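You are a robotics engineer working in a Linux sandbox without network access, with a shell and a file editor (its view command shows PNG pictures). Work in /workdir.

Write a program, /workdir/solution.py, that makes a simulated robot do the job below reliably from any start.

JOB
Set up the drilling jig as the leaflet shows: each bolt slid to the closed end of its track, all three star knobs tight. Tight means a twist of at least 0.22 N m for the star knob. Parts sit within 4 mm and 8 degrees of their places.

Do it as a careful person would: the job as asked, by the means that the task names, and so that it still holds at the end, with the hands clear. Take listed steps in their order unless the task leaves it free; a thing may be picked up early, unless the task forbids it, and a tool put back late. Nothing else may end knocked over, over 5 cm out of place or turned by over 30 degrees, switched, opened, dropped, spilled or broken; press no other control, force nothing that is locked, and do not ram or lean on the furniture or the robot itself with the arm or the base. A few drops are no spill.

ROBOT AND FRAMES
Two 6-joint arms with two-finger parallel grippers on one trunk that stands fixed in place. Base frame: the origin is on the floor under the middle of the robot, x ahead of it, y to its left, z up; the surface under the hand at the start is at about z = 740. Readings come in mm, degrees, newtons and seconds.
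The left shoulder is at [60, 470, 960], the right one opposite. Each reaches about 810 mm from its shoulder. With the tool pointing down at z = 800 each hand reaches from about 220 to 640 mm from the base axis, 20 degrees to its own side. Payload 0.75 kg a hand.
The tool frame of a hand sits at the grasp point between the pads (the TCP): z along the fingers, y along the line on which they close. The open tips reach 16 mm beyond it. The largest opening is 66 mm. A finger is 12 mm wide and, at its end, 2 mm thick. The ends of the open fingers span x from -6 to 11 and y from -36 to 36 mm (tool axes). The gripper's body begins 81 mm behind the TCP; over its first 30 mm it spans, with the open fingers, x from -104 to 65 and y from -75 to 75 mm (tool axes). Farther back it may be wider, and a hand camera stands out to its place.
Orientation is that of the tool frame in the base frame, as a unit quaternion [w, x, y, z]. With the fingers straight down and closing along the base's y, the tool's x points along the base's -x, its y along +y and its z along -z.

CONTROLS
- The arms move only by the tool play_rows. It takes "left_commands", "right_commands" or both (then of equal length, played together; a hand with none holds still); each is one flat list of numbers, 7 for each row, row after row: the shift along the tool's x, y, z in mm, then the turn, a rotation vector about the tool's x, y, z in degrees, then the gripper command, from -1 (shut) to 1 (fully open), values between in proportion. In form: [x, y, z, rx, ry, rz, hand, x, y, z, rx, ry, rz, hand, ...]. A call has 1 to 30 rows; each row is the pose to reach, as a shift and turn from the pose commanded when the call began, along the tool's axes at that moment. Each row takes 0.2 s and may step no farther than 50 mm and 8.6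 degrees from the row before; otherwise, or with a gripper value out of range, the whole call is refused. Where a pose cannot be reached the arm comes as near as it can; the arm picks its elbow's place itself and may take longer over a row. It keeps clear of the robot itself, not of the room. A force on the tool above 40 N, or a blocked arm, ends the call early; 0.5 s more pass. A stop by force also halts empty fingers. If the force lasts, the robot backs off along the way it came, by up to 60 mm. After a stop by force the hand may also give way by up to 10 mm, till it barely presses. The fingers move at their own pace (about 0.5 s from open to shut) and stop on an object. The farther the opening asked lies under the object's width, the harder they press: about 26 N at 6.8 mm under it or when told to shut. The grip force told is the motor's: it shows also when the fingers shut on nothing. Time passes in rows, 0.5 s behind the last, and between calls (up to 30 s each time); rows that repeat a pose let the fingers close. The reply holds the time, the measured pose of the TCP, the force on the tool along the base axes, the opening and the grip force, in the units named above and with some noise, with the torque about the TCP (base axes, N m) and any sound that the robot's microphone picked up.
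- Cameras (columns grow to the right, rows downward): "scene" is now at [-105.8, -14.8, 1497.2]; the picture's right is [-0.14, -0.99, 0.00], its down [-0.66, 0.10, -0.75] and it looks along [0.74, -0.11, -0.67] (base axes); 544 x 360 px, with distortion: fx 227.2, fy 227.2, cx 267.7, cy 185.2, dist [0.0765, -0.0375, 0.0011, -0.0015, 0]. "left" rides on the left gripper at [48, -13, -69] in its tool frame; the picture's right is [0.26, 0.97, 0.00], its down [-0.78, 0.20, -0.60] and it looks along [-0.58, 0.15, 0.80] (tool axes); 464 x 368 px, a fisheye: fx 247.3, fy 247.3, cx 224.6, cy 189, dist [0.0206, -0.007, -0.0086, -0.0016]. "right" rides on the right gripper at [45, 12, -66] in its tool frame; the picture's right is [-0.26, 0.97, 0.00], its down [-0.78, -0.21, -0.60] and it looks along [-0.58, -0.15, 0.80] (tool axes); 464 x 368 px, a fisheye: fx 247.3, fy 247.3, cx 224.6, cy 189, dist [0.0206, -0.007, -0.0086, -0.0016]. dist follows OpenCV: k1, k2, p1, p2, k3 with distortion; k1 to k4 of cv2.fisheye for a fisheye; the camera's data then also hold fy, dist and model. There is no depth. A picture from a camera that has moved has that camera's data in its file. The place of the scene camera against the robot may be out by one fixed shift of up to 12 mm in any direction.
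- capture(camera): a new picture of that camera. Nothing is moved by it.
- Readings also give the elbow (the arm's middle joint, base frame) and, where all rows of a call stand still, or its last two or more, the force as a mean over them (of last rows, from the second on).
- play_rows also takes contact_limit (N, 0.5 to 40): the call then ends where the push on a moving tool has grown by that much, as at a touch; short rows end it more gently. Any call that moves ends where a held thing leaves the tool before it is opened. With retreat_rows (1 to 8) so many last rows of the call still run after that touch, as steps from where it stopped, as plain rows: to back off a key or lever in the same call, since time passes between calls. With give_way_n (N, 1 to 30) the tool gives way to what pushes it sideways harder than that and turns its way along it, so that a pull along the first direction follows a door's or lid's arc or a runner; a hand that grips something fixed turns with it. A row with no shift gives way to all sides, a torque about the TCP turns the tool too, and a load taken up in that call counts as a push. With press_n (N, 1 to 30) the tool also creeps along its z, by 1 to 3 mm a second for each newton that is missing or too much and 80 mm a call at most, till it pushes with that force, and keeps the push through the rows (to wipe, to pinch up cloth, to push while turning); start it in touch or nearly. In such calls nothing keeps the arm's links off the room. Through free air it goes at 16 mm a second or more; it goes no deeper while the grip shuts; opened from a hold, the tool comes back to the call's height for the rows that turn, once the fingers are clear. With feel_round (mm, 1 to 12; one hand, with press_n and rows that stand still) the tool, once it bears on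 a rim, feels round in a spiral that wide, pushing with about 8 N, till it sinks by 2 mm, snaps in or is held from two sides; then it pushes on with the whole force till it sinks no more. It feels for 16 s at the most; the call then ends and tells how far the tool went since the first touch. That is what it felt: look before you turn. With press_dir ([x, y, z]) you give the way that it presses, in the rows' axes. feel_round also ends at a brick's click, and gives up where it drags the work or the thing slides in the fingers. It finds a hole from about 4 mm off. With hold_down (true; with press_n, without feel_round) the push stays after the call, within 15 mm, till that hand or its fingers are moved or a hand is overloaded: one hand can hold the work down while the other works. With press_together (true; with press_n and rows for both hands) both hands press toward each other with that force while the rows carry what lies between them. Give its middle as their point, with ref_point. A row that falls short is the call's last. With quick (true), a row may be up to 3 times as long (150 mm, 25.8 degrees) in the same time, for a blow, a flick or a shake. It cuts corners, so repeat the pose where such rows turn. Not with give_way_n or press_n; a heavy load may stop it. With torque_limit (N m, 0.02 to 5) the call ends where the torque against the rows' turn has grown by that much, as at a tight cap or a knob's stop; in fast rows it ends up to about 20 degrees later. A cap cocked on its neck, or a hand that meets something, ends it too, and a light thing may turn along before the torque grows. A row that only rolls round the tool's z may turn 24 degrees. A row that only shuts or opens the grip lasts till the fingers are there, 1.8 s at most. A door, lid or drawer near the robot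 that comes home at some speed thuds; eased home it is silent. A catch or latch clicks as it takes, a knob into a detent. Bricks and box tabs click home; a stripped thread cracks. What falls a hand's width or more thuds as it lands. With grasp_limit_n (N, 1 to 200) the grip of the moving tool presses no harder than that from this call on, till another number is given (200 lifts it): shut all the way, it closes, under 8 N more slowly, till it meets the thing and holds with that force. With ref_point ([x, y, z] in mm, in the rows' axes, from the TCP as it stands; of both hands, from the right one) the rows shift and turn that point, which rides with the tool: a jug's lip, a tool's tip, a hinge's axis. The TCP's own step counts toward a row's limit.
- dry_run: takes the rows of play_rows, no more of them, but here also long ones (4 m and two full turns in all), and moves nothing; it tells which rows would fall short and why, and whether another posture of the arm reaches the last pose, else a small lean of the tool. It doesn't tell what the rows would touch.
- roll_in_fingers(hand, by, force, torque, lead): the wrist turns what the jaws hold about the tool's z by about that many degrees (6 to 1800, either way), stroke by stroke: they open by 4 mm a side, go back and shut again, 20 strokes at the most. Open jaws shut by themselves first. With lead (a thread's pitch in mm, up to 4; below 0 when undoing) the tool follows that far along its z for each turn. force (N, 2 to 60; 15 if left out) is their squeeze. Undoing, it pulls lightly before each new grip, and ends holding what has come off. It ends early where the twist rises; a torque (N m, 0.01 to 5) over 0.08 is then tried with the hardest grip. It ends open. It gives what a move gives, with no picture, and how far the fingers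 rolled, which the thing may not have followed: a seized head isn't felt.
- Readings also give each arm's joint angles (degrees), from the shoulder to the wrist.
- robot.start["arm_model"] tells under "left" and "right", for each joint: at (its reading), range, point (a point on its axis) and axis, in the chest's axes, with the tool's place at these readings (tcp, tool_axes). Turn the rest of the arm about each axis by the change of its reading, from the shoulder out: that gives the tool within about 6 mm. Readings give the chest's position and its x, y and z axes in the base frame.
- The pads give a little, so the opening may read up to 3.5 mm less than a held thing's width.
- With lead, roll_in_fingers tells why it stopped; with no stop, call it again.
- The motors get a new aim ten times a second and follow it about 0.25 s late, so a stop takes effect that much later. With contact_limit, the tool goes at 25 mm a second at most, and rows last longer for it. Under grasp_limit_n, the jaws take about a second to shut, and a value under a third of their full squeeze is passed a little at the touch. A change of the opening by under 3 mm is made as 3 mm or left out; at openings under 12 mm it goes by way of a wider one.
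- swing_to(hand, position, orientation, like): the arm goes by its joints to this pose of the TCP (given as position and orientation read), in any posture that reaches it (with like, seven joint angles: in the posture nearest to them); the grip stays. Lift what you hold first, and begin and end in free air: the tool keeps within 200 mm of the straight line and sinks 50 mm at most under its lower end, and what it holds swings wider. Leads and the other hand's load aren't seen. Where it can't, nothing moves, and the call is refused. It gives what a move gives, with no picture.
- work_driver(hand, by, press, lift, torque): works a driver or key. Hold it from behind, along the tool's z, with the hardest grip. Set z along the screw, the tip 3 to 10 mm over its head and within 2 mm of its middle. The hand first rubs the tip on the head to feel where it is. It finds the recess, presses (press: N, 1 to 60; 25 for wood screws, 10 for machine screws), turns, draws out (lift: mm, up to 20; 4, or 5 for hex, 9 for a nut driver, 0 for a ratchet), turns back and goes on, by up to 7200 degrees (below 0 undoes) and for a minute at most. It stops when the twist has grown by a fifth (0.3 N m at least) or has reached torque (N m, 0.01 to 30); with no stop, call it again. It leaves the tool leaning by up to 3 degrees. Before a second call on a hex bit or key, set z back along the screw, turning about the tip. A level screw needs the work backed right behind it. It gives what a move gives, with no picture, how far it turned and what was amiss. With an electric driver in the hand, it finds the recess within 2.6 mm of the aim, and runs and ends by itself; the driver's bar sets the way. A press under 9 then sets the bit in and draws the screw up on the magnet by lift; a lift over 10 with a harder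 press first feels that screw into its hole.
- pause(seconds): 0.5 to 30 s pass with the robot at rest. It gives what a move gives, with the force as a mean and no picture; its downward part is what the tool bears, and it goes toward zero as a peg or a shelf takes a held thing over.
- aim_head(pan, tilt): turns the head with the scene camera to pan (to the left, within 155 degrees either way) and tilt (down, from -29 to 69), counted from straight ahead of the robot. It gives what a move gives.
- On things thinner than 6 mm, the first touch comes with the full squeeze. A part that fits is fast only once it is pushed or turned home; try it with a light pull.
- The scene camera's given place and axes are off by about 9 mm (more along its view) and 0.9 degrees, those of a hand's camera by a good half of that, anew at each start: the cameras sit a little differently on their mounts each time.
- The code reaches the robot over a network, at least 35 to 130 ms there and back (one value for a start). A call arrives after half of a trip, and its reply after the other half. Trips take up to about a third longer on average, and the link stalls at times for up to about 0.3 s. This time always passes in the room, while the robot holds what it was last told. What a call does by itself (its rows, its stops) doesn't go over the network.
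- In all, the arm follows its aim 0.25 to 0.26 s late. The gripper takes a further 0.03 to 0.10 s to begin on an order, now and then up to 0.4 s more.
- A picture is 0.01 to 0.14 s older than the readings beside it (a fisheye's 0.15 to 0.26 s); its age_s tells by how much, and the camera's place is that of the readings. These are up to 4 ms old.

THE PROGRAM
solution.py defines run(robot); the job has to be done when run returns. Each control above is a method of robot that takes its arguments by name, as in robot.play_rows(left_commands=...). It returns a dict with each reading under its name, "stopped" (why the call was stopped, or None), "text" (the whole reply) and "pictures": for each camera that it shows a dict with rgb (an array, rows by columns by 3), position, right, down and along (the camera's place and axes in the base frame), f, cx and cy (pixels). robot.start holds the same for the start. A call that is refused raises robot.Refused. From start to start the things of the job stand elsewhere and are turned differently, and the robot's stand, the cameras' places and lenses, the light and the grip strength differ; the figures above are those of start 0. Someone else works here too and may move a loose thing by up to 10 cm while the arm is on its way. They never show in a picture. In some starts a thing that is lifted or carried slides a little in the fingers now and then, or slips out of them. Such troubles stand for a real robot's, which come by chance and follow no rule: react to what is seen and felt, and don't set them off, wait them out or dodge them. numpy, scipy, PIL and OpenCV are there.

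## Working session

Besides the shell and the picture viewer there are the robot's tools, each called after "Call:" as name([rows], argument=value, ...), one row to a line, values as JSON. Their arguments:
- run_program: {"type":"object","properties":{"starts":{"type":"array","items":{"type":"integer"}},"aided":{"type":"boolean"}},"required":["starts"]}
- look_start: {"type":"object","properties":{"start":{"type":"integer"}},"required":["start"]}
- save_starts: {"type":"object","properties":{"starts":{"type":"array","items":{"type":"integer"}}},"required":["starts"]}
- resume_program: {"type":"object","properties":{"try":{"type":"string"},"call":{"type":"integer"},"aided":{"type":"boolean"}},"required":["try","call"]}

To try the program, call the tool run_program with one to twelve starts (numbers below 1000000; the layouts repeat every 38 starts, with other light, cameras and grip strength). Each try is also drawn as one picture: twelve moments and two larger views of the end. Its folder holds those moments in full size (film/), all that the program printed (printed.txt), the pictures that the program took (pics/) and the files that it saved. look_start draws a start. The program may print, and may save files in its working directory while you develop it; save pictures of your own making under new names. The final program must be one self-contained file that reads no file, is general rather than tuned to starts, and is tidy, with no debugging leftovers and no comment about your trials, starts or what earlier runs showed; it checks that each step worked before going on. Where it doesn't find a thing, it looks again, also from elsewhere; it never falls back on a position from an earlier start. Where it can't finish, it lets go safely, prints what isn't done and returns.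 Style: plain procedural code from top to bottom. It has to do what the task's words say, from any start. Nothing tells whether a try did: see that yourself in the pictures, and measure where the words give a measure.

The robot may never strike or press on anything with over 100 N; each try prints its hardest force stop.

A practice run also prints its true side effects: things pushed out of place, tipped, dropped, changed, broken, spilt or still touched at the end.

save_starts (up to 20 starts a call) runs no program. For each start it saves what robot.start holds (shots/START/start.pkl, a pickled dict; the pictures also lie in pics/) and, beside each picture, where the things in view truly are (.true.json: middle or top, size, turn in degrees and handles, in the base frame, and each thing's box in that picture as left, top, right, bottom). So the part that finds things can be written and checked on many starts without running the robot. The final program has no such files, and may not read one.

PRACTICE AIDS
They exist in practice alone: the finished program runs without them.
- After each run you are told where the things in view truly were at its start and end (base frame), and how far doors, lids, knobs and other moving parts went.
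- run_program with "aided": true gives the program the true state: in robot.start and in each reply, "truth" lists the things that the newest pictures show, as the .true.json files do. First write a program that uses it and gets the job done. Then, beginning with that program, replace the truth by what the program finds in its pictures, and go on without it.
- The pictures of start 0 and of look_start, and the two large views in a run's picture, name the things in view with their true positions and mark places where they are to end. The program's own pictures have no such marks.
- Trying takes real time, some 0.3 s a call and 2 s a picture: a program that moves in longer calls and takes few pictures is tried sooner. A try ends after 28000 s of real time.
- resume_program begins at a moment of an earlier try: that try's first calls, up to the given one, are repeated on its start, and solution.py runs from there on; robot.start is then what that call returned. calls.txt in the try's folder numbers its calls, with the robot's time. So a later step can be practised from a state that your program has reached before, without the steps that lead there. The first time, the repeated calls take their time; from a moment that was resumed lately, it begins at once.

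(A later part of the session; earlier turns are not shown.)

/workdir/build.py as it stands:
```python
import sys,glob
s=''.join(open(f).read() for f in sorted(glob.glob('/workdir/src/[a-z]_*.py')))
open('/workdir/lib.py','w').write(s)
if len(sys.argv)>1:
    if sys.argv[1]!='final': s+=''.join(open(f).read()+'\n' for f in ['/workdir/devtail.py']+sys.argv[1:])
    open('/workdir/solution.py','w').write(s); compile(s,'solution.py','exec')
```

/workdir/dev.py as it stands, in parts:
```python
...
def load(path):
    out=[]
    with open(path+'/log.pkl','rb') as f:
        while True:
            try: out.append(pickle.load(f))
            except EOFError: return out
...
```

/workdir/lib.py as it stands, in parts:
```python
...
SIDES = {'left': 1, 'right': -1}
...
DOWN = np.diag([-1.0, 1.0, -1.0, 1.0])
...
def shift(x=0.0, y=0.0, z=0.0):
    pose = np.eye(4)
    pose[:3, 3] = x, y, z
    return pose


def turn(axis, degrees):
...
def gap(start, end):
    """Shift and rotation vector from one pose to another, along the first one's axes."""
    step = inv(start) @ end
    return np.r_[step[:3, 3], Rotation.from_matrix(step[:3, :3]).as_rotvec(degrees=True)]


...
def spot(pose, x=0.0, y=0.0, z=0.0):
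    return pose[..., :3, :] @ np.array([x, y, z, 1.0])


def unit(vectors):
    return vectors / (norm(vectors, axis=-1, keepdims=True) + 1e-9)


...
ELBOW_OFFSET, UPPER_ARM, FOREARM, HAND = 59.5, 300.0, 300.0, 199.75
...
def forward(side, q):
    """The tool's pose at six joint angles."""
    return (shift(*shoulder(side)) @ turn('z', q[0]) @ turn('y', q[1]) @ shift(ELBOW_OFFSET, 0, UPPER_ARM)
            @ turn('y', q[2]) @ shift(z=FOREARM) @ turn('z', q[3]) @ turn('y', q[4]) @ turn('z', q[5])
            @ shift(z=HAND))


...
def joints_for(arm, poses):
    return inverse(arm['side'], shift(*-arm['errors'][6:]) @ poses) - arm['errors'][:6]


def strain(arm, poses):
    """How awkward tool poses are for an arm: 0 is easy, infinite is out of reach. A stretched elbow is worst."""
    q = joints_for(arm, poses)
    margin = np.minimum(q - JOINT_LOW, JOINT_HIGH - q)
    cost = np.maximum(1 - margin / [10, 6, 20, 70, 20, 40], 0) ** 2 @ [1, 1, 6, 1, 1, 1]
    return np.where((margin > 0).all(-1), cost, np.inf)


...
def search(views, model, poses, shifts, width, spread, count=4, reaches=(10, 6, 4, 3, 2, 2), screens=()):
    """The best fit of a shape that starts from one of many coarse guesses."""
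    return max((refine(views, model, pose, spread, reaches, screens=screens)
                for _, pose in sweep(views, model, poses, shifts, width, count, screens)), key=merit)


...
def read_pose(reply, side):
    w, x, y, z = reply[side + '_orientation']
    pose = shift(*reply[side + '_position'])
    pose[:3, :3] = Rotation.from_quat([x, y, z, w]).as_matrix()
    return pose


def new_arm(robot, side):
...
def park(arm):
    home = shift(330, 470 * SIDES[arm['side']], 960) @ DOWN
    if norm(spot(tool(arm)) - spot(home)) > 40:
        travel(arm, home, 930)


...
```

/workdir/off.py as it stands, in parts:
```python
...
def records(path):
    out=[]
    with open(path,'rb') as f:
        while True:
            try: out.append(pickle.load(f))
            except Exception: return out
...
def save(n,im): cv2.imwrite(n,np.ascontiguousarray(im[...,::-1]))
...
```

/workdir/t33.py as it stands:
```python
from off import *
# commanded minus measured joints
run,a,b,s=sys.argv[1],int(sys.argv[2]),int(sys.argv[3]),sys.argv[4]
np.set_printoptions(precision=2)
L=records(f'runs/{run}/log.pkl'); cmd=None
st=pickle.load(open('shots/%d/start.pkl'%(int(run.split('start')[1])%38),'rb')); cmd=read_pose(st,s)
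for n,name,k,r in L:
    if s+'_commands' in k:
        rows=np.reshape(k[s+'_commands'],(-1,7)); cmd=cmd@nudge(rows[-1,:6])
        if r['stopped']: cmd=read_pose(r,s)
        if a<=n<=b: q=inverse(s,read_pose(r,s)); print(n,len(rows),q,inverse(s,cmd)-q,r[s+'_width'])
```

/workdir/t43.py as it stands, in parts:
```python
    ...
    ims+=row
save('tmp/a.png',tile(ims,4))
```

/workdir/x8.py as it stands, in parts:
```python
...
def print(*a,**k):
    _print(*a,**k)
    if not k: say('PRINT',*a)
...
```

```bash
cd /workdir; python - <<'E'
from off import *
L=records('runs/035_start12/log.pkl')
for n,name,k,r in L:
    if n in (613,614,615,617,625): print(n,name,r['text'][:1200],'\n')
E
```

```text
613 play_rows clock: 946.2
left_position: [326.2, 471.9, 966.2]
left_orientation: [0.008, 0.018, 1.0, -0.01]
left_ft_force: [-0.9, -0.7, 0.1]
left_ft_torque: [0.0, -0.02, 0.0]
left_width: 52.7
left_grasp_force: 0.1
left_joint angles: [-1.3, -14.9, 0.0, 124.2, 1.3, 69.9, -3.9]
left_elbow: [40.1, 470.1, 1264.9]
right_position: [406.2, -413.6, 980.2]
right_orientation: [0.011, -0.262, 0.964, 0.046]
right_ft_force: [8.9, 1.1, 1.9]
right_ft_torque: [0.01, 0.03, 0.04]
right_width: 55.8
right_grasp_force: 0.1
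right_joint angles: [6.1, 0.1, 0.0, 105.5, 5.6, 74.1, -25.9]
right_elbow: [120.0, -464.1, 1259.9]
right joints allow a turn about the tool's z of: [200.0, -150.0]
chest position: [-0.0, -0.1, 960.0]
chest axes: [[1.0, 0.0, 0.0], [0.0, 1.0, 0.0], [0.0, 0.0, 1.0]]
head pan, tilt: [-0.1, 52.1] 

614 play_rows clock: 948.7
left_position: [326.2, 471.9, 966.2]
left_orientation: [0.008, 0.018, 1.0, -0.01]
left_ft_force: [-0.5, 0.3, 0.2]
left_ft_torque: [0.01, 0.03, 0.06]
left_width: 52.7
left_grasp_force: 0.1
left_joint angles: [-1.3, -14.9, 0.0, 124.2, 1.3, 69.9, -3.9]
left_elbow: [40.1, 470.1, 1264.9]
right_position: [328.0, -461.3, 959.6]
right_orientation: [0.006, 0.032, 0.998, 0.045]
right_ft_force: [7.5, -0.1, 1.6]
right_ft_torque: [-0.02, 0.09, 0.09]
right_width: 55.8
right_grasp_force: 0.2
right_joint angles: [-2.0, -14.0, 0.0, 124.9, 5.6, 68.6, -0.4]
right_elbow: [45.0, -469.1, 1264.8]
right joints allow a turn about the tool's z of: [170.0, -170.0]
chest position: [-0.0, -0.1, 960.0]
chest axes: [[1.0, 0.0, 0.0], [0.0, 1.0, 0.0], [0.0, 0.0, 1.0]]
head pan, tilt: [-0.1, 52.1] 

615 play_rows clock: 954.9
left_position: [341.0, 230.7, 807.0]
left_orientation: [-0.011, 0.946, 0.043, 0.32]
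left_ft_force: [1.3, -0.6, 1.5]
left_ft_torque: [-0.03, -0.03, 0.19]
left_width: 27.5
left_grasp_force: 0.0
left_joint angles: [57.2, 17.9, 0.0, 132.8, -75.5, 33.6, -50.7]
left_elbow: [141.1, 345.1, 1227.1]
left hand out of reach, approached as far as the arm can: row 27 (row 27: the arm would meet the robot's body; short by 20.0 mm and 8.0 degrees)
right_position: [327.4, -461.3, 959.2]
right_orientation: [0.006, 0.032, 0.998, 0.045]
right_ft_force: [5.1, -0.6, 0.9]
right_ft_torque: [-0.01, 0.06, 0.09]
right_width: 55.8
right_grasp_force: 0.0
right_joint angles: [-2.0, -14.1, 0.0, 125.1, 5.6, 68.5, -0.4]
right_elbow: [45.0, -469.1, 1264.8]
left joints allow a turn about the tool's z of: [120.0, -220.0]
chest position: [-0.0, -0.1, 960.0]
chest axes: [[1.0, 0.0, 0.0], [0.0, 1.0, 0.0], [0.0, 0.0, 1.0]]
head pan, tilt: [-0.1, 52.1] 

617 play_rows clock: 956.0
left_position: [340.5, 231.1, 806.0]
left_orientation: [-0.012, 0.947, 0.042, 0.319]
left_ft_force: [1.9, -0.1, 3.0]
left_ft_torque: [-0.02, 0.01, 0.1]
left_width: 27.5
left_grasp_force: 0.0
left_joint angles: [57.3, 18.1, 0.0, 132.8, -75.5, 33.6, -50.7]
left_elbow: [140.9, 344.1, 1227.0]
left hand out of reach, approached as far as the arm can: row 1 (row 1: the arm would meet the robot's body; short by 14.0 mm and 1.0 degrees)
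right_position: [327.3, -461.4, 959.1]
right_orientation: [0.006, 0.033, 0.998, 0.045]
right_ft_force: [5.3, -0.3, 0.4]
right_ft_torque: [0.01, 0.04, 0.1]
right_width: 55.8
right_grasp_force: 0.1
right_joint angles: [-2.0, -14.1, 0.0, 125.1, 5.6, 68.5, -0.4]
right_elbow: [43.9, -468.8, 1265.0]
left joints allow a turn about the tool's z of: [120.0, -220.0]
chest position: [-0.0, -0.1, 960.0]
chest axes: [[1.0, 0.0, 0.0], [0.0, 1.0, 0.0], [0.0, 0.0, 1.0]]
head pan, tilt: [-0.1, 52.1] 

625 play_rows clock: 982.2
left_position: [341.8, 245.4, 810.9]
left_orientation: [-0.014, 0.938, 0.092, 0.334]
left_ft_force: [0.8, -1.4, 2.7]
left_ft_torque: [0.03, 0.0, 0.13]
left_width: 27.5
left_grasp_force: 0.1
left_joint angles: [57.0, 17.1, 0.0, 134.3, -76.5, 36.0, -44.4]
left_elbow: [139.1, 348.0, 1229.0]
left hand out of reach, approached as far as the arm can: row 26 (row 26: the arm would meet the robot's body; short by 12.0 mm and 5.0 degrees)
right_position: [326.4, -460.9, 957.8]
right_orientation: [0.01, 0.041, 0.998, 0.051]
right_ft_force: [5.6, -0.5, 0.5]
right_ft_torque: [0.01, 0.02, 0.01]
right_width: 65.6
right_grasp_force: 0.1
right_joint angles: [-2.4, -14.6, 0.0, 125.8, 6.3, 67.8, -0.1]
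right_elbow: [42.0, -468.9, 1264.9]
left joints allow a turn about the tool's z of: [130.0, -220.0]
chest position: [-0.0, -0.1, 960.0]
chest axes: [[1.0, 0.0, 0.0], [0.0, 1.0, 0.0], [0.0, 0.0, 1.0]]
head pan, tilt: [-0.1, 52.1] 
```

```bash
cd /workdir; cat off.py | head -30; cat > t44.py <<'E'
from off import *
import glob,re,collections
np.set_printoptions(precision=0)
for d in sorted(glob.glob('runs/0[23]*_start*')):
    try: L=records(d+'/log.pkl')
    except Exception as e: continue
    last=None
    for n,name,k,r in L:
        for line in r.get('text','').split('\n'):
            if 'out of reach' in line:
                s=line.split()[0]; P=read_pose(r,s)
                why=line.split('(')[1][:90]
                key=(s,tuple(np.round(spot(P,z=-HAND)/30)))
                if key!=last: print(d[5:],n,s,spot(P),'wrist',spot(P,z=-HAND),'cam',unit(P[:3,0])*10,why)
                last=key
E
python t44.py | cut -c1-220 | head -70
```

```text
from lib import *
import lib; lib.say=lib.overlay=lambda *a:None
import pickle,sys,time,glob,json
np.set_printoptions(precision=1,suppress=True,linewidth=200)
def records(path):
    out=[]
    with open(path,'rb') as f:
        while True:
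            try: out.append(pickle.load(f))
            except Exception: return out
def views(run): return records('/workdir/runs/%s/views.pkl'%run)
def ready(v):
    w=dict(v); w.update(develop(v,v['eye']))
    if v.get('mount') is not None: mask_fingers(w,v['mount'],v['width'])
    return w
def save(n,im): cv2.imwrite(n,np.ascontiguousarray(im[...,::-1]))
def draw(v,mts=(),scale=1.,around=None,half=60,mask=False):
    im=v['rgb'].copy()
    if mask: im[v['free']<.5]=im[v['free']<.5]//2+np.uint8([0,0,100])
    im=cv2.resize(im,None,fx=scale,fy=scale,interpolation=cv2.INTER_CUBIC)
    for m,T in mts:
        at=showing(v,m,T)[0]
        for u in pixels(v,apply(T,at)) if len(at) else []:
            x,y=np.round((u+.5)*scale-.5).astype(int)
            if 0<=x<im.shape[1]-1 and 0<=y<im.shape[0]-1: im[y:y+1+(scale>2),x:x+1+(scale>2)]=(0,255,0) if scale>1.2 else (255,0,255)
    if around is not None:
        u=(pixels(v,np.array([around],float))[0]*scale).astype(int); h=int(half*scale)
        im=cv2.getRectSubPix(im,(2*h,2*h),(float(u[0]),float(u[1])))
    im=np.ascontiguousarray(im[::-1,::-1] if v['model']=='fisheye' else im)
    cv2.putText(im,str(v.get('n','')),(2,12),0,.45,(0,255,0))
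020_start41 107 left [504. -28. 796.] wrist [422.  -9. 978.] cam [ 8. -4.  4.] row 1: joint 2 at its end 
020_start41 110 left [496. -22. 785.] wrist [419.  -8. 969.] cam [ 8. -4.  4.] row 1: joint 2 at its end 
020_start52 245 left [537.  70. 788.] wrist [505.  66. 985.] cam [10. -1.  2.] row 1: joint 2 at its end 
022_start1 304 left [452. 202. 825.] wrist [ 457.  178. 1024.] cam [ 8. -5. -1.] row 4: joint 6 at its end 
022_start6 429 left [378.  -4. 846.] wrist [ 347.  -14. 1043.] cam [ 5. -8.  0.] row 4: joint 6 at its end 
028_start4 108 left [ 342. -162.  830.] wrist [ 308.  -77. 1007.] cam [-5.  8. -5.] row 3: joint 2 at its end 
028_start5 255 left [525.  60. 782.] wrist [498.  58. 980.] cam [10.  2.  1.] row 1: joint 2 at its end 
028_start5 258 left [525.  61. 782.] wrist [495.  59. 980.] cam [10.  2.  2.] row 1: joint 2 at its end 
028_start5 280 left [234. 136. 775.] wrist [239. 133. 974.] cam [-4.  9.  0.] row 17: the arm would meet the robot's body; short by 4.0 mm and 1.0 degrees)
028_start5 404 left [238.  -1. 783.] wrist [243.  -1. 983.] cam [-5.  9.  0.] row 3: the arm would meet the robot's body; short by 5.0 mm and 0.0 degrees)
028_start5 486 left [470.  54. 956.] wrist [ 470.   69. 1155.] cam [10. -0.  0.] row 4: the arm is stretched; short by 5.0 mm and 0.0 degrees)
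028_start5 487 left [469.  54. 955.] wrist [ 470.   69. 1155.] cam [10. -0. -0.] row 1: the arm is stretched; short by 11.0 mm and 4.0 degrees)
028_start5 488 right [464. -57. 920.] wrist [ 457. -100. 1115.] cam [-8. -6. -2.] row 20: the arm would meet the other arm; short by 15.0 mm and 1.0 degrees)
028_start5 489 left [456. 158. 943.] wrist [ 466.  167. 1142.] cam [ 9. -5. -0.] row 5: joint 6 at its end 
028_start5 490 left [579. 234. 969.] wrist [ 580.  242. 1169.] cam [ 9.  4. -0.] row 13: the arm is stretched; short by 7.0 mm and 2.0 degrees)
028_start5 494 left [490. 270. 968.] wrist [ 497.  280. 1167.] cam [10. -3. -0.] row 6: joint 6 at its end 
028_start5 495 left [621. 332. 954.] wrist [ 620.  345. 1153.] cam [ 8.  6. -0.] row 8: the arm is stretched; short by 7.0 mm and 2.0 degrees)
028_start5 499 left [492. 301. 950.] wrist [ 499.  317. 1149.] cam [10. -2. -0.] row 8: joint 6 at its end 
028_start5 500 left [475. 293. 946.] wrist [ 482.  309. 1145.] cam [10. -3. -0.] row 1: joint 6 at its end 
028_start5 507 left [476. 299. 944.] wrist [ 486.  317. 1143.] cam [10. -2. -0.] row 3: joint 6 at its end 
028_start5 510 left [439. 289. 923.] wrist [ 451.  304. 1122.] cam [10. -3. -0.] row 1: joint 6 at its end 
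028_start5 519 left [376. 187. 809.] wrist [ 373.  221. 1006.] cam [ 8. -6.  1.] row 19: joint 6 at its end 
028_start5 520 left [383. 190. 810.] wrist [ 377.  226. 1006.] cam [ 8. -5.  1.] row 1: joint 6 at its end 
028_start5 525 left [216. 293. 790.] wrist [247. 313. 987.] cam [-7. -7.  2.] row 2: the arm would meet the robot's body; short by 31.0 mm and 5.0 degrees)
028_start5 526 left [213. 301. 787.] wrist [244. 322. 984.] cam [-8. -5.  2.] row 2: the arm would meet the robot's body; short by 6.0 mm and 4.0 degrees)
028_start6 285 left [557.  32. 802.] wrist [534.  99. 989.] cam [-1.  9. -3.] row 1: joint 2 at its end 
029_start16 183 left [200.  70. 810.] wrist [ 199.   66. 1010.] cam [-1. 10.  0.] row 2: the arm would meet the robot's body; short by 5.0 mm and 0.0 degrees)
029_start16 193 left [203.  73. 802.] wrist [ 202.   69. 1002.] cam [-1. 10.  0.] row 1: the arm would meet the robot's body; short by 12.0 mm and 5.0 degrees)
030_start10 260 left [490.  48. 802.] wrist [451.  71. 996.] cam [ 7. -7.  2.] row 2: joint 6 at its end 
033_start22 68 right [246.  28. 772.] wrist [247.  25. 972.] cam [ -1. -10.  -0.] row 24: the arm would meet the robot's body; short by 5.0 mm and 1.0 degrees)
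035_start12 615 left [341. 231. 807.] wrist [220. 221. 966.] cam [8. 1. 6.] row 27: the arm would meet the robot's body; short by 20.0 mm and 8.0 degrees)
035_start12 625 left [342. 245. 811.] wrist [217. 228. 966.] cam [8. 2. 6.] row 26: the arm would meet the robot's body; short by 12.0 mm and 5.0 degrees)
035_start12 640 left [341. 241. 798.] wrist [217. 224. 953.] cam [8. 2. 6.] row 26: the arm would meet the robot's body; short by 10.0 mm and 4.0 degrees)
035_start12 650 left [339. 243. 794.] wrist [215. 225. 950.] cam [8. 1. 6.] row 1: the arm would meet the robot's body; short by 12.0 mm and 0.0 degrees)
035_start12 681 left [342. 242. 801.] wrist [215. 225. 955.] cam [8. 1. 6.] row 26: the arm would meet the robot's body; short by 8.0 mm and 3.0 degrees)
035_start12 690 left [341. 247. 810.] wrist [217. 228. 965.] cam [8. 2. 6.] row 26: the arm would meet the robot's body; short by 15.0 mm and 6.0 degrees)
035_start12 721 left [341. 239. 807.] wrist [217. 223. 962.] cam [8. 1. 6.] row 26: the arm would meet the robot's body; short by 8.0 mm and 3.0 degrees)
035_start14 592 left [334. 232. 815.] wrist [213. 246. 974.] cam [ 8. -1.  6.] row 1: the arm would meet the robot's body; short by 17.0 mm and 0.0 degrees)
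035_start15 606 left [217. 155. 828.] wrist [ 226.  122. 1025.] cam [-2. 10.  2.] row 24: the arm would meet the robot's body; short by 9.0 mm and 0.0 degrees)
035_start15 710 left [ 303. -100.  818.] wrist [190. -73. 981.] cam [ 8. -1.  6.] row 1: the arm would meet the robot's body; short by 17.0 mm and 2.0 degrees)
035_start15 714 left [ 310. -107.  818.] wrist [198. -77. 980.] cam [ 8. -1.  6.] row 6: the arm would meet the robot's body; short by 5.0 mm and 0.0 degrees)
```

```bash
cd /workdir; cat > x9.py <<'E'
def run(robot):
    cell={'robot':robot}; cell.update({s:new_arm(robot,s) for s in SIDES})
    for s in SIDES: park(cell[s])
    arm=cell['left']; out=[]
    rng=np.random.default_rng(0)
    while len(out)<260:
        y,z=rng.uniform(-150,450),rng.choice([760,790,830,900]); lean=rng.choice([0,0,15,30,45]); d=rng.uniform(0,360); yaw=rng.uniform(0,360)
        R=turn('z',d)@turn('y',lean)@turn('z',-d)@turn('z',yaw)@DOWN
        x0=330-spot(R,z=-HAND)[0]*(spot(R,z=-HAND)[0]<0)
        poses=np.array([shift(x0-7*k,y,z)@R for k in range(26)])
        if not np.isfinite(strain(arm,poses[:14])).all(): continue
        q0,q1=arm['q'],joints_for(arm,poses[0])
        pre=[forward('left',q0+(q1-q0)*k/4) for k in (1,2,3)]
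        rows=[[*gap(arm['command'],p),1] for p in pre+list(poses)]
        try: r=robot.dry_run(left_commands=[float(v) for v in np.ravel(rows)]); t=r['text']
        except robot.Refused as e: t='REFUSED '+str(e)
        out.append((poses,t))
        if len(out)<4: print(t)
    pickle.dump(out,open('dry.pkl','wb'))
E
python build.py x9.py
```

```text
(no output)
```

Call:
run_program(starts=[0], aided=true)

```text
start 0: the program ran to its end; ended at 41 s after 262 calls; force stops 0; side effects: none; picture: runs/036_start0/film.png
truly, at the start (base frame, mm): jig base middle [531.0, -34.0, 753.0], turned 87.0 degrees; backing insert middle [409.0, -420.0, 754.0], turned -8.0 degrees; jig fence middle [483.0, -289.0, 765.0], turned -178.0 degrees; fence stop middle [511.0, -519.0, 751.0], turned -95.0 degrees; track bolt middle [440.0, 172.0, 769.0], turned -90.0 degrees; track bolt middle [515.0, 172.0, 769.0], turned -90.0 degrees; track bolt middle [590.0, 172.0, 769.0], turned -90.0 degrees; star knob middle [426.0, 297.0, 757.0], turned -13.0 degrees; star knob middle [515.0, 247.0, 767.0], turned 90.0 degrees; star knob middle [579.0, 290.0, 758.0], turned -119.0 degrees; knob board middle [515.0, 210.0, 744.0], turned -90.0 degrees; fence board middle [503.0, -375.0, 761.0], turned -92.0 degrees
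truly, at the end (base frame, mm): jig base middle [531.0, -34.0, 753.0], turned 87.0 degrees; backing insert middle [409.0, -420.0, 754.0], turned -8.0 degrees; jig fence middle [483.0, -289.0, 765.0], turned -178.0 degrees; fence stop middle [511.0, -519.0, 751.0], turned -95.0 degrees; track bolt middle [440.0, 172.0, 769.0], turned -90.0 degrees; track bolt middle [515.0, 172.0, 769.0], turned -90.0 degrees; track bolt middle [590.0, 172.0, 769.0], turned -90.0 degrees; star knob middle [426.0, 297.0, 757.0], turned -13.0 degrees; star knob middle [515.0, 247.0, 767.0], turned 90.0 degrees; star knob middle [579.0, 290.0, 758.0], turned -119.0 degrees; fence board middle [503.0, -375.0, 761.0], turned -92.0 degrees; knob board middle [515.0, 210.0, 744.0], turned -90.0 degrees
left hand would fall short: row 25, 26, 27, 28, 29 (row 25: the arm would meet the robot's body; short by 8.0 mm and 0.0 degrees; no clear posture reaches the last pose from here)
every row is in reach
left hand would fall short: row 25, 26, 27, 28, 29 (row 25: the arm would meet the robot's body; short by 9.0 mm and 0.0 degrees; no clear posture reaches the last pose from here)
```

```bash
cd /workdir; cat > t45.py <<'E'
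from off import *
import re
np.set_printoptions(precision=0)
D=pickle.load(open('runs/036_start0/dry.pkl','rb')); R=[]; free=[]
for poses,t in D:
    m=re.search(r'\(row (\d+): ([^;]*); short by ([\d.]+)',t)
    if not m: free.append(poses[-1]); continue
    k=int(m.group(1))-4
    if k<0 or 'body' not in m.group(2): continue
    P=poses[k]; R.append(np.r_[spot(P),spot(P,z=-HAND),100*P[:3,0],k])
R=np.array(R); print(len(R),len(free))
from PIL import Image,ImageDraw
im=Image.new('RGB',(1300,620),'white'); d=ImageDraw.Draw(im)
def put(ox,y,x,c): d.ellipse([ox+(y+200)*.9-3,600-(x-100)*3-3,ox+(y+200)*.9+3,600-(x-100)*3+3],fill=c)
for ox in (0,650):
    for x in range(100,300,20): d.line([ox,600-(x-100)*3,ox+640,600-(x-100)*3],fill='#ddd'); d.text((ox,600-(x-100)*3),str(x),fill='black')
    for y in range(-200,500,100): d.text((ox+(y+200)*.9,605),str(y),fill='black')
for r in R:
    c='red' if r[6]>40 else 'blue' if r[6]<-40 else 'green'
    put(0,r[4],r[3],c); put(650,r[1],r[0],c)
for P in free: w=spot(P,z=-HAND); put(0,w[1],w[0],'#aaa'); put(650,P[1,3],P[0,3],'#aaa')
im.save('tmp/a.png')
E
python t45.py
```

```text
158 66
```

View /workdir/tmp/a.png

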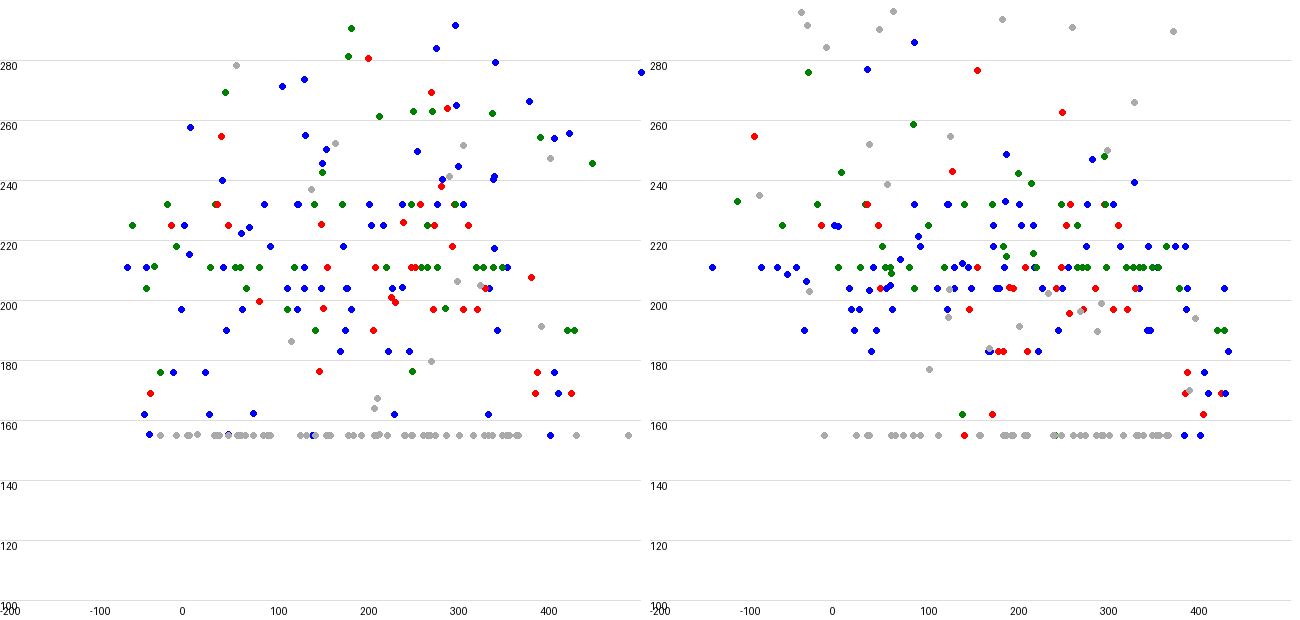

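```bash
cd /workdir; cat >> t45.py <<'E'
Ps=[]
for poses,t in D:
    m=re.search(r'\(row (\d+): ([^;]*); short by ([\d.]+)',t)
    if m and int(m.group(1))>=4 and 'body' in m.group(2): Ps.append(poses[int(m.group(1))-4])
Ps=np.array(Ps)
for x,z in ((0,-100),(-20,-100),(-20,-120),(-30,-130),(-20,-150),(-40,-110)):
    v=spot(Ps,x,0,z)[:,0]; print(x,z,np.percentile(v,[5,25,50,75,95,100]))
for zz in (760,790,830,900):
    s=np.abs(Ps[:,2,3]-zz)<1; v=spot(Ps[s],-20,0,-120)[:,0]; print(zz,s.sum(),np.percentile(v,[5,25,50,75,95,100]) if s.any() else '', sum(abs(P[2,3]-zz)<1 for P in free))
E
python t45.py; grep -n "edge" src/f_survey.py | head; grep -h "edge" runs/035_start1*/notes.txt | head -4
```

```text
158 66
0 -100 [180. 204. 220. 232. 248. 274.]
-20 -100 [173. 209. 223. 240. 256. 280.]
-20 -120 [174. 209. 223. 241. 264. 294.]
-30 -130 [167. 210. 225. 246. 274. 304.]
-20 -150 [175. 205. 221. 245. 276. 314.]
-40 -110 [157. 211. 229. 250. 272. 295.]
760 47 [209. 223. 240. 245. 272. 294.] 1
790 50 [182. 211. 225. 245. 261. 284.] 1
830 50 [177. 204. 215. 221. 245. 270.] 10
900 11 [152. 167. 180. 191. 230. 266.] 54
83:    points = lattice(np.arange(cell['edge'] + 25, 800, 5), span(580, 5), [TABLE + 20])
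132:    """Fit the large things to some views; return copies of the views without those things' edges."""
144:    edges = [apply(pose, np.r_[model['at'], np.array(convex(model['bodies'][0], ANY, 4))[:, :3]]) for model, pose in things]
149:        for u, v in pixels(view, np.concatenate(edges)).round().astype(int):
159:    tiles = lattice(np.arange(cell['edge'] + 60, 720, 70), span(560, 70), [TABLE])
177:def table_edge(view):
185:    """Find the boards, the leaflet, the fence and the table's edge in the scene camera's view."""
188:    cell['edge'] = table_edge(view)
```

```bash
cd /workdir; cat src/b_parts.py; sed -n 1,200p src/b_models.py | grep -n "=" | head -50 | cut -c1-170
```

```text
# ---------------------------------------------------------------- the gripper and the parts

FULL_WIDTH, PAD_X = 66.0, 3.5
BASE = base_shape()
FENCED_BASE = joined(BASE, fence_shape(SEATS['fence']))
FIXTURES = {'knob board': board_shape(70, 110), 'fence board': board_shape(100, 155, box(26, 78, 52, 86, 0, 43)),
            'leaflet': leaflet_shape()}


def gripper_outline():
    """Points on the outside of the shut gripper: x, y, z, the way it opens, and how coarse the points are there."""
    sections = ((16, -1.5, 9, 2.5), (11, -3, 10, 4.5), (6, -5, 11, 7), (0, -7, 12.5, 10), (-8, -9, 14, 13),
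                (-18, -12, 16, 18), (-30, -17, 20, 30), (-42, -22, 24, 40))
    fingers = [(x, s * y, z, s, z < 0) for z, back, front, thick in sections for x in (back, (back + front) / 2, front)
               for y in (0, thick) for s in (-1, 1) if y or x != (back + front) / 2]
    body = np.r_[lattice([35, 58], [-28, 0, 28], [-56]), lattice([-100, -60, -20, 20, 60], span(70, 35), [-76])]
    return np.r_[np.array(fingers, float), np.c_[body, np.zeros(len(body)), np.full(len(body), 2)]]


GRIPPER = gripper_outline()


def gripper_points(width):
    return GRIPPER[:, :3] + np.multiply.outer(width, np.outer(GRIPPER[:, 3], [0, 0.5, 0]))


def pinches(point, azimuths, pitches, depth, width, cost=0.0):
    """Grips on a point of a part, which lies between the fingers at that depth along the tool's z.

    A grip with a cost serves only to move or turn the part, not to fit it.
    """
    return [(shift(*point) @ turn('z', azimuth) @ turn('y', pitch) @ DOWN @ shift(-PAD_X, 0, -depth), width, cost)
            for azimuth in azimuths for pitch in pitches]


def kind_of(model, symmetry, rests, grips):
    """All about one kind of part.

    A rest is a way to lie, the turn after which that looks the same again, and the cost of laying the part so.
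    """
    corners = np.concatenate(model['bodies'])
    middle = (corners.min(0) + corners.max(0)) / 2
    rests = [(shift(*-spot(way, *middle)[:2], -apply(way, corners)[:, 2].min()) @ way, period, cost)
             for way, period, cost in rests]
    poses, widths, costs = map(np.array, zip(*grips))
    return dict(model, corners=corners, middle=middle, rests=rests, grips=poses, widths=widths, costs=costs,
                twins=np.array([turn('z', angle) for angle in range(0, 360, symmetry)]))


def both_ways(*angles):
    return [sign * angle for angle in angles for sign in (-1, 1)]


UPRIGHT = np.eye(4)
KINDS = {
    'insert': kind_of(insert_shape(), 90, [(UPRIGHT, 90, 0)],
                      pinches((0, 0, 7), [0], span(30, 10), 12, 50)
                      + pinches((0, 0, 7), [0], both_ways(38, 46), 13, 50, 0.3)),
    'bolt': kind_of(bolt_shape(), 180, [(UPRIGHT, 180, 0), (turn('y', 93.5), 360, 1), (turn('x', 101), 360, 3)],
                    pinches((0, 0, 24), span(10, 10), range(-30, 21, 10), 7, 8)
                    + pinches((0, 0, 26), range(0, 180, 20), span(36, 18), 7, 8, 0.3)
                    + pinches((0, 0, 24), (0, 90), both_ways(42, 48, 55, 62, 75, 90, 110, 128), 13, 8, 0.3)),
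    'fence': kind_of(fence_shape(), 360, [(UPRIGHT, 360, 0)],
                     pinches((0, FENCE_TRACK, 27), (0, 180), span(30, 10), 9, 30.5)),
    'knob': kind_of(knob_shape(), 60, [(UPRIGHT, 60, 0), (turn('x', 180), 60, 0.5), (turn('x', 90), 360, 0.5),
                                       (turn('x', 70), 360, 1), (turn('y', 68), 360, 9)],
                    [(shift(z=35) @ DOWN, 33, 0)]
                    + pinches((0, 0, 29), [0], both_ways(15, 25, 35, 42, 49, 70, 90), 9, 33, 0.2)
                    + pinches((0, 0, 29), [30], both_ways(25, 35, 45), 9, 39.7, 1)
                    + pinches((0, 0, 11), (0, 30), both_ways(90, 115, 125, 133, 140, 160, 180), 10, 19.6, 0.3)),
    'stop': kind_of(stop_shape(), 360, [(turn('x', -44), 360, 0), (turn('x', 90), 360, 0.5), (turn('y', 90), 360, 0.5),
                                        (turn('y', -90), 360, 0.5), (turn('x', 180), 360, 1)],
                    pinches((0, -17, 9), (90, 270), range(-180, 180, 9), 9, 36)
                    + pinches((0, -6.6, 9), (0, 180), range(-180, 180, 10), 10, 45.3)
                    + pinches((0, -22.3, -14), (90, 270), range(-180, 180, 15), 10, 36, 1.5)
                    + pinches((0, 5, 9), (90, 270), range(-180, 180, 15), 10, 36, 1.5))}

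PUSH_OPENING = 36.0
PUSHES = np.array([shift(0, -4, TRACK_DEPTH + 5 + abs(pitch) / 12) @ turn('z', yaw) @ turn('x', lean) @ turn('y', pitch)
                   @ turn('z', 90 - 90 * s) @ DOWN @ shift(-PAD_X, s * PUSH_OPENING / 2, -16)
                   for yaw in span(20, 10) for lean in (2, 10, 20) for pitch in span(36, 12) for s in (-1, 1)])


def centre(part):
    return spot(part['pose'], *KINDS[part['kind']]['middle'])


def resting(kind, step):
    """Every way in which a part can lie at the origin, turned in steps, and the cost of each."""
    ways = [(turn('z', yaw) @ way, cost) for way, period, cost in KINDS[kind]['rests'] for yaw in range(0, period, step)]
    return tuple(map(np.array, zip(*ways)))


6:BRIGHT, DARK, ANY = (1, 0, 0), (-1, 0, 0), (0, 0, 0)
7:WOOD, YELLOW, SLATE, PAPER, RED = (0.5, 1.2, 0), (0.15, 1.5, 0), (-0.4, -1, 0), (0.5, -1, 0), (0, 0, 1.2)
10:def line(start, end, inward, tint, count, faces=((0, 0, 0), (0, 0, 0))):
11:    start, end = np.array(start, float), np.array(end, float)
16:def circle(radius, count=24, x=0.0, y=0.0):
17:    angles = np.arange(count) * 2 * np.pi / count
26:    sides = np.roll(outline, -1, 0) - outline
36:def prism(outline, z0, z1, tint, spacing, rims=(-1, 1)):
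38:    rows, normals = [], outward(outline)
41:            z, faces = z1 if end > 0 else z0, np.array([normals[k], end * UP])
42:            rows += line([*a, z], [*b, z], -faces.sum(0), tint, int(np.ceil(norm(b - a) / spacing)), faces)
43:        faces = normals[[k - 1, k]]
44:        rows += line([*a, z0], [*a, z1], -faces.sum(0), tint, int(np.ceil((z1 - z0) / spacing)), faces)
58:    hull, rows = ConvexHull(points), []
61:            faces = hull.equations[[k, other], :3]
63:                a, b = points[np.delete(corners, opposite)]
64:                rows += line(a, b, -faces.sum(0), tint, int(np.ceil(norm(b - a) / spacing)), faces)
68:def shape(rows, bodies=(), creases=0.0, frame=np.eye(4)):
69:    rows = np.array(rows).reshape(-1, 6, 3)
70:    turned, bodies = rows @ frame[:3, :3].T, [apply(frame, body) for body in bodies]
73:            'solids': [np.unique(ConvexHull(body).equations.round(5) + 0.0, axis=0) for body in bodies]}
80:BASE_TOP, TRACK_X, TRACK_END, TRACK_DEPTH = 26.0, 100.0, 78.0, 8.0
81:POCKET, POCKET_HALF, POCKET_DEPTH = (19.7, -42.3), 25.4, 10.3
82:FENCE_TOP, FLANGE_TOP, FENCE_TRACK, FENCE_END, FENCE_HOLE = 32.0, 18.0, -25.2, -50.0, 20.6
83:BOLT_LENGTH, KNOB_HEIGHT, STOP_PLATE, INSERT_THICK, BOARD_TOP = 40.0, 37.0, 18.0, 10.3, 9.0
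84:BOLT_Y, THIRD_BOLT_X = TRACK_END - 10.5, FENCE_END + 10.5
85:SEATS = {'fence': shift(0, BOLT_Y - FENCE_HOLE, BASE_TOP)}
86:SEATS['stop'] = SEATS['fence'] @ shift(THIRD_BOLT_X, FENCE_TRACK, FENCE_TOP)
91:    (px, py), half, notch, gate, top = POCKET, POCKET_HALF, 44.8, 13.9, BASE_TOP
92:    rows = line([-150, 100, top], [150, 100, top], [0, -1, 0], BRIGHT, 75)
94:        rows += line([a, -100, top], [b, -100, top], [0, 1, 0], BRIGHT, (b - a) // 4)
96:        rows += line([s * 150, -100, top], [s * 150, 100, top], [-s, 0, 0], BRIGHT, 50)
97:        rows += line([s * TRACK_X - 4.3, TRACK_END, top], [s * TRACK_X + 4.3, TRACK_END, top], [0, 1, 0], BRIGHT, 4)
98:        rows += line([px - half, py + s * half, top], [px + half, py + s * half, top], [0, s, 0], BRIGHT, 16)
99:        rows += line([px + s * notch, py - gate, top], [px + s * notch, py + gate, top], [s, 0, 0], BRIGHT, 10)
101:            x = k * TRACK_X
102:            rows += line([x + s * 9.5, -98, top], [x + s * 9.5, TRACK_END, top], [s, 0, 0], YELLOW, 45)
103:            rows += line([x + s * 4.3, -90, top], [x + s * 4.3, TRACK_END, top], [s, 0, 0], ANY, 30)
104:            corner = [px + s * half, py + k * gate, top]
105:            rows += line(corner, [px + s * half, py + k * half, top], [s, 0, 0], BRIGHT, 4)
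106:            rows += line(corner, [px + s * notch, py + k * gate, top], [0, k, 0], BRIGHT, 6)
110:def fence_shape(frame=np.eye(4)):
112:    front, wall, back, top, low = -40.5, -10.0, 40.5, FENCE_TOP, FLANGE_TOP
113:    rows = line([-150, front, top], [150, front, top], [0, 1, 0], BRIGHT, 75)
114:    rows += line([-150, wall, top], [150, wall, top], [0, -1, 0], BRIGHT, 75)
115:    rows += line([-150, wall, low], [150, wall, low], [0, 1, 0], BRIGHT, 75)
116:    rows += line([-150, back, low], [150, back, low], [0, -1, 0], BRIGHT, 75)
117:    rows += line([-150, front, top], [-150, wall, top], [1, 0, 0], BRIGHT, 10)
118:    rows += line([FENCE_END, FENCE_TRACK - 4.3, top], [FENCE_END, FENCE_TRACK + 4.3, top], [-1, 0, 0], BRIGHT, 4)
120:        rows += line([s * 150, wall, low], [s * 150, back, low], [-s, 0, 0], BRIGHT, 15)
```

```bash
cd /workdir; cat t42.py; python t42.py 'the fence' 035 | cut -c1-260
```

```text
import sys,re,glob
# sink traces (z, pressing) of first threading for a kind
for run in sorted(sum([glob.glob('runs/%s_start*'%r) for r in sys.argv[2:]],[])):
    on=False; out=[]
    for l in open(run+'/notes.txt'):
        if 'STEP' in l: on=sys.argv[1] in l
        if on and 'hover' in l: out.append([l.split('hover')[1].split('[')[0]]); 
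        if on and 'leads' in l: out[-1].append('L'+l.split('leads')[1].split(']')[0]+']'); out.append([])
        if on and ' sink' in l and out and out[-1]:
            v=[float(x) for x in re.findall(r'-?[\d.]+',l.split('sink')[1])]
            if v[2]<2.6: out[-1].append('%.1f,%.1f/%.1f(%.0f)'%(v[0],v[1],v[2],v[6]))
    for o in out:
        if o: print(run[5:],*o[:11])
035_start12  0 0 0  -1.1,-2.6/1.5(-2) 0.8,1.4/0.3(-2) -0.6,0.1/-2.5(-2) 0.2,1.2/-2.3(1) 0.2,1.5/-2.6(3) -0.3,1.9/-4.4(4) -5.0,1.3/-12.0(-4) L [-25.2   0.3]
035_start12  0 0 0  0.0,-0.3/1.6(-4) 1.5,1.1/1.6(-2) -1.2,-1.1/-1.7(-2) -0.2,-0.0/-1.8(1) 0.5,0.5/-3.6(1) 0.2,0.6/-5.2(2) L [-12.8   2.5]
035_start12  1.6 0 0  0.6,0.6/1.4(0) -0.9,-0.4/-1.6(1) -0.6,-0.5/-3.8(1) -0.1,0.0/-4.9(2) L [  0.7 -10.3]
035_start12  -1.6 0 0  -1.5,0.1/2.4(-1) 0.8,0.6/1.8(1) 0.1,-0.0/0.3(2) 0.9,1.0/-0.1(4) -2.6,0.5/-5.4(-1) L [-15.2   2.7]
035_start12  0 1.6 0  -1.6,-0.4/1.9(-0) 2.7,1.0/1.6(1) 1.9,0.9/1.6(5) 1.7,1.5/1.0(4) 0.6,0.7/0.7(4)
035_start12  0 -1.6 0  0.1,0.4/2.0(-2) 0.5,0.7/0.5(-1) -0.2,-0.5/-2.7(-1) -0.4,-1.1/-4.9(-1) L [-5.7 -4.8]
035_start13  0 0 0  0.3,-1.7/-0.5(-2) 0.6,-0.9/-1.9(-1) 0.8,-0.2/-3.1(0) 1.0,-0.4/-6.0(-0) L [-5.5 -5.6]
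035_start14  0 0 0  -0.3,-0.2/0.7(-1) 0.1,0.3/0.2(1) 0.4,0.7/0.1(3) 0.1,0.4/-0.7(5) -0.3,-0.6/-0.6(5) -0.8,-1.2/-0.7(5)
035_start14  0 0 0  -0.4,-1.3/2.5(-2) 0.4,0.8/1.1(-1) 0.2,0.1/0.5(1) 0.4,0.6/0.4(3) -0.0,-0.0/0.5(6) -1.1,-3.3/-9.1(-4) L [-17.2  -0.4]
035_start14  1.6 0 0  -1.1,-0.1/2.5(-1) 0.7,-0.9/0.0(-1) 0.2,0.6/-0.8(0) 0.3,0.7/-1.4(2) 0.3,0.7/-2.0(4) -0.0,-3.1/-8.8(-3) L [-16.8   0.2]
035_start14  -1.6 0 0  1.0,0.3/0.2(-2) -0.3,2.1/-4.0(-4) 0.1,2.3/-5.7(-3) L [-6.7 -4.8]
035_start15  0 0 0  -1.8,-1.0/-2.3(0) -1.7,-0.5/-3.1(2) -2.4,-1.0/-9.0(-1) L [ -0.5 -18.2]
035_start15  0 0 0  -0.7,0.1/-1.6(-6) 0.9,-0.6/-2.0(-4) 1.4,-0.4/-3.2(-2) 1.4,-0.3/-4.6(-1) L [-0.2 -8.8]
035_start15  1.6 0 0  0.7,-0.9/1.6(-1) 0.3,-0.6/1.2(2) 3.4,1.4/0.2(3) 0.4,1.2/0.2(7) -2.5,-0.6/-9.3(-2) L [ -0.5 -16.8]
035_start15  -1.6 0 0  -1.3,-0.6/0.7(-5) -0.8,-1.9/0.6(0)
035_start15  0 1.6 0 
035_start15  0 -1.6 0  0.3,-1.2/1.7(2) -0.1,-1.0/-4.4(-1) 0.6,0.4/-4.7(1) L [-6.2 -4.1]
```

```bash
cd /workdir; grep -n "hover\|sink\|leads" runs/035_start12/notes.txt | sed -n 8,26p | cut -c1-150; sed -n 120,135p src/b_models.py
```

```text
29:[95 202s]   sink [-0.4 -0.   4.  -0.2  0.5  0. ] -2.75
30:[96 203s]   sink [-0.1  0.6  0.1 -0.2  0.4 -0.1] -2.89
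102:[268 442s]  hover 0 0 0 [-1.1 -2.6  1.5 -0.4 -0.1  0. ]
103:[268 442s]   sink [-1.1 -2.6  1.5 -0.4 -0.1  0. ] -2.48
104:[271 445s]   sink [ 0.8  1.4  0.3  0.1 -0.6  0. ] -2.01
105:[274 448s]   sink [-0.6  0.1 -2.5 -0.2 -0.4 -0.1] -1.85
106:[275 449s]   sink [ 0.2  1.2 -2.3  0.  -0.7 -0.1] 0.83
107:[276 449s]   sink [ 0.2  1.5 -2.6  0.2 -0.7 -0.1] 3.12
108:[277 450s]   sink [-0.3  1.9 -4.4  0.2 -0.8  0. ] 3.77
109:[278 453s]   sink [ -5.    1.3 -12.   -0.4   0.    0.2] -3.81
112:[279 453s]  leads [-25.2   0.3] [ 1.  -2.1 19.5  0.1 -7.3 -0.2]
115:[283 457s]  hover 0 0 0 [-0.5 -0.9  9.7 -0.6 -0.1  0.1]
116:[283 457s]   sink [-0.5 -0.9  9.7 -0.6 -0.1  0.1] -0.23
117:[286 460s]   sink [-0.7 -0.2  4.7 -0.5  0.1  0.1] -3.25
118:[289 463s]   sink [ 0.  -0.3  1.6 -0.5  0.1 -0.1] -4.03
119:[290 463s]   sink [ 1.5  1.1  1.6 -0.1 -0.3  0.1] -1.59
120:[293 466s]   sink [-1.2 -1.1 -1.7 -0.6  0.3  0. ] -1.63
121:[294 467s]   sink [-0.2 -0.  -1.8 -0.3  0.1 -0. ] 0.76
122:[295 468s]   sink [ 0.5  0.5 -3.6 -0.3 -0.  -0. ] 1.49
        rows += line([s * 150, wall, low], [s * 150, back, low], [-s, 0, 0], BRIGHT, 15)
        rows += line([150, FENCE_TRACK + s * 9.5, top], [150, FENCE_TRACK + s * 15.2, top], [-1, 0, 0], BRIGHT, 3)
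        rows += line([FENCE_END, FENCE_TRACK + s * 9.5, top], [148, FENCE_TRACK + s * 9.5, top], [0, s, 0], WOOD, 50)
        rows += line([FENCE_END, FENCE_TRACK + s * 4.3, top], [140, FENCE_TRACK + s * 4.3, top], [0, s, 0], ANY, 30)
        rows += ring(circle(4.7, 16, s * TRACK_X, FENCE_HOLE), low, DARK)
    return shape(rows, [box(-150, 150, wall - 1, back, 0, low), box(-150, 150, front, wall, 0, top)], frame=frame)


def bolt_shape():
    """A bolt that stands on its head, which is longest along y."""
    head = np.r_[box(-6, 6, -7, 7, 0, 4.6), box(-3.5, 3.5, -11, 11, 0.6, 3.6)]
    shank = np.r_[stack(circle(4, 16), 3.6, BOLT_LENGTH - 1.2), stack(circle(2.8, 16), BOLT_LENGTH)]
    return shape(convex(head, ANY, 1.5) + convex(shank, ANY, 1.5), [head, shank], 0.3)


def knob_shape():
```

```bash
cd /workdir; python t33.py 035_start12 262 296 right | cut -c1-150
```

```text
262 5 [20.41 34.42 90.24  4.6  56.12 24.59] [ 0.03 -1.86 -0.52 -0.9  -0.17  0.35] 29.9
263 20 [ 45.14  45.71  57.59   4.18  76.2  -67.13] [ 0.19 -0.34 -0.35 -0.2  -0.17 -0.19] 29.9
265 3 [ 45.23  46.55  57.36   4.45  75.54 -67.72] [ 0.35 -0.04 -0.77 -0.23 -0.09 -0.03] 29.9
266 4 [ 45.4   47.29  58.54   4.47  73.74 -67.78] [ 0.18 -0.03 -0.07 -0.25  0.22  0.04] 29.9
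267 1 [ 45.44  47.54  58.43   4.33  73.68 -67.46] [ 0.13 -0.28  0.04 -0.3  -0.17  0.25] 29.9
269 1 [ 45.48  47.79  58.22   4.33  73.63 -67.42] [ 0.1  -0.54  0.25  0.07 -0.77 -0.08] 29.9
270 1 [ 45.48  47.78  58.17   4.19  73.19 -67.4 ] [ 0.1  -0.53  0.29  0.   -0.73  0.28] 29.9
271 1 [ 45.56  47.89  58.18   4.12  72.83 -67.22] [ 0.01 -0.44  0.43  0.07 -0.7   0.09] 29.9
272 1 [ 45.59  47.93  58.55   4.13  72.41 -67.32] [-0.01 -0.49  0.07 -0.03  0.14  0.24] 29.9
273 1 [ 45.57  47.91  58.65   4.18  72.69 -67.19] [ 0.01 -0.47 -0.04 -0.25  0.13  0.3 ] 29.9
274 1 [ 45.62  47.94  58.59   4.06  72.69 -67.01] [-0.04 -0.31  0.16 -0.12 -0.23  0.12] 29.9
275 1 [ 45.65  47.92  58.65   4.01  72.29 -66.98] [-0.07 -0.1   0.24 -0.08 -0.16  0.09] 29.9
276 1 [ 45.61  47.91  58.71   4.15  72.15 -67.07] [-0.03  0.1   0.3  -0.22 -0.33  0.18] 29.9
277 1 [ 45.69  47.89  59.14   4.07  71.6  -67.08] [-0.12  0.31 -0.   -0.14 -0.11  0.21] 29.9
278 9 [ 45.93  48.57  59.19   4.22  71.95 -67.06] [-0.36 -0.36 -0.05 -0.19 -0.42 -0.09] 29.9
280 3 [ 45.83  48.28  58.23   4.24  72.4  -67.27] [-0.25 -2.22 -0.24 -0.21 -0.08  0.11] 29.9
281 4 [ 42.98  45.36  60.34  11.03  72.39 -71.89] [-0.23 -2.32  0.7   0.18 -0.47 -0.61] 29.9
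282 3 [ 42.95  45.49  60.87  11.41  71.52 -72.43] [-0.2  -0.23  0.64 -0.17 -0.59 -0.19] 29.9
284 1 [ 42.97  45.84  60.87  11.32  71.48 -72.32] [-0.22 -0.59  0.63  0.02 -0.8  -0.29] 29.9
285 1 [ 42.96  45.73  61.43  11.3   70.8  -72.43] [-0.21 -0.48  0.08 -0.2  -0.47 -0.24] 29.9
286 1 [ 42.94  45.8   61.31  11.34  70.74 -72.56] [-0.19 -0.37  0.35 -0.12 -0.74 -0.16] 29.9
287 1 [ 42.99  45.84  61.29  11.26  70.57 -72.5 ] [-0.24 -0.41  0.36 -0.21 -0.75  0.12] 29.9
288 1 [ 42.95  45.85  61.3   11.25  70.56 -72.45] [-0.2  -0.41  0.35 -0.32 -0.75  0.16] 29.9
289 1 [ 42.89  46.17  61.24  11.36  70.45 -72.51] [-0.14 -0.55  0.56 -0.31 -0.97 -0.09] 29.9
290 1 [ 42.87  46.23  61.21  11.39  69.96 -72.75] [-0.12 -0.42  0.73 -0.32 -0.81  0.1 ] 29.9
291 1 [ 42.86  46.18  61.38  11.4   69.83 -72.63] [-0.11 -0.37  0.56 -0.27 -0.2   0.37] 29.9
292 1 [ 42.92  46.18  61.61  11.35  70.18 -72.61] [-0.17 -0.37  0.33 -0.12 -0.18  0.01] 29.9
293 1 [ 42.88  46.31  61.59  11.44  70.22 -72.67] [-0.13 -0.31  0.48 -0.2  -0.57  0.03] 29.9
294 1 [ 42.86  46.36  61.58  11.55  69.86 -72.71] [-0.11 -0.16  0.63 -0.3  -0.53  0.03] 29.9
295 1 [ 42.88  46.59  61.52  11.48  69.55 -72.72] [-0.13 -0.19  0.81 -0.22 -0.54 -0.  ] 29.9
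296 1 [ 42.86  46.71  61.6   11.62  69.38 -72.81] [-0.11 -0.11  0.84 -0.33 -0.69  0.05] 29.9
```

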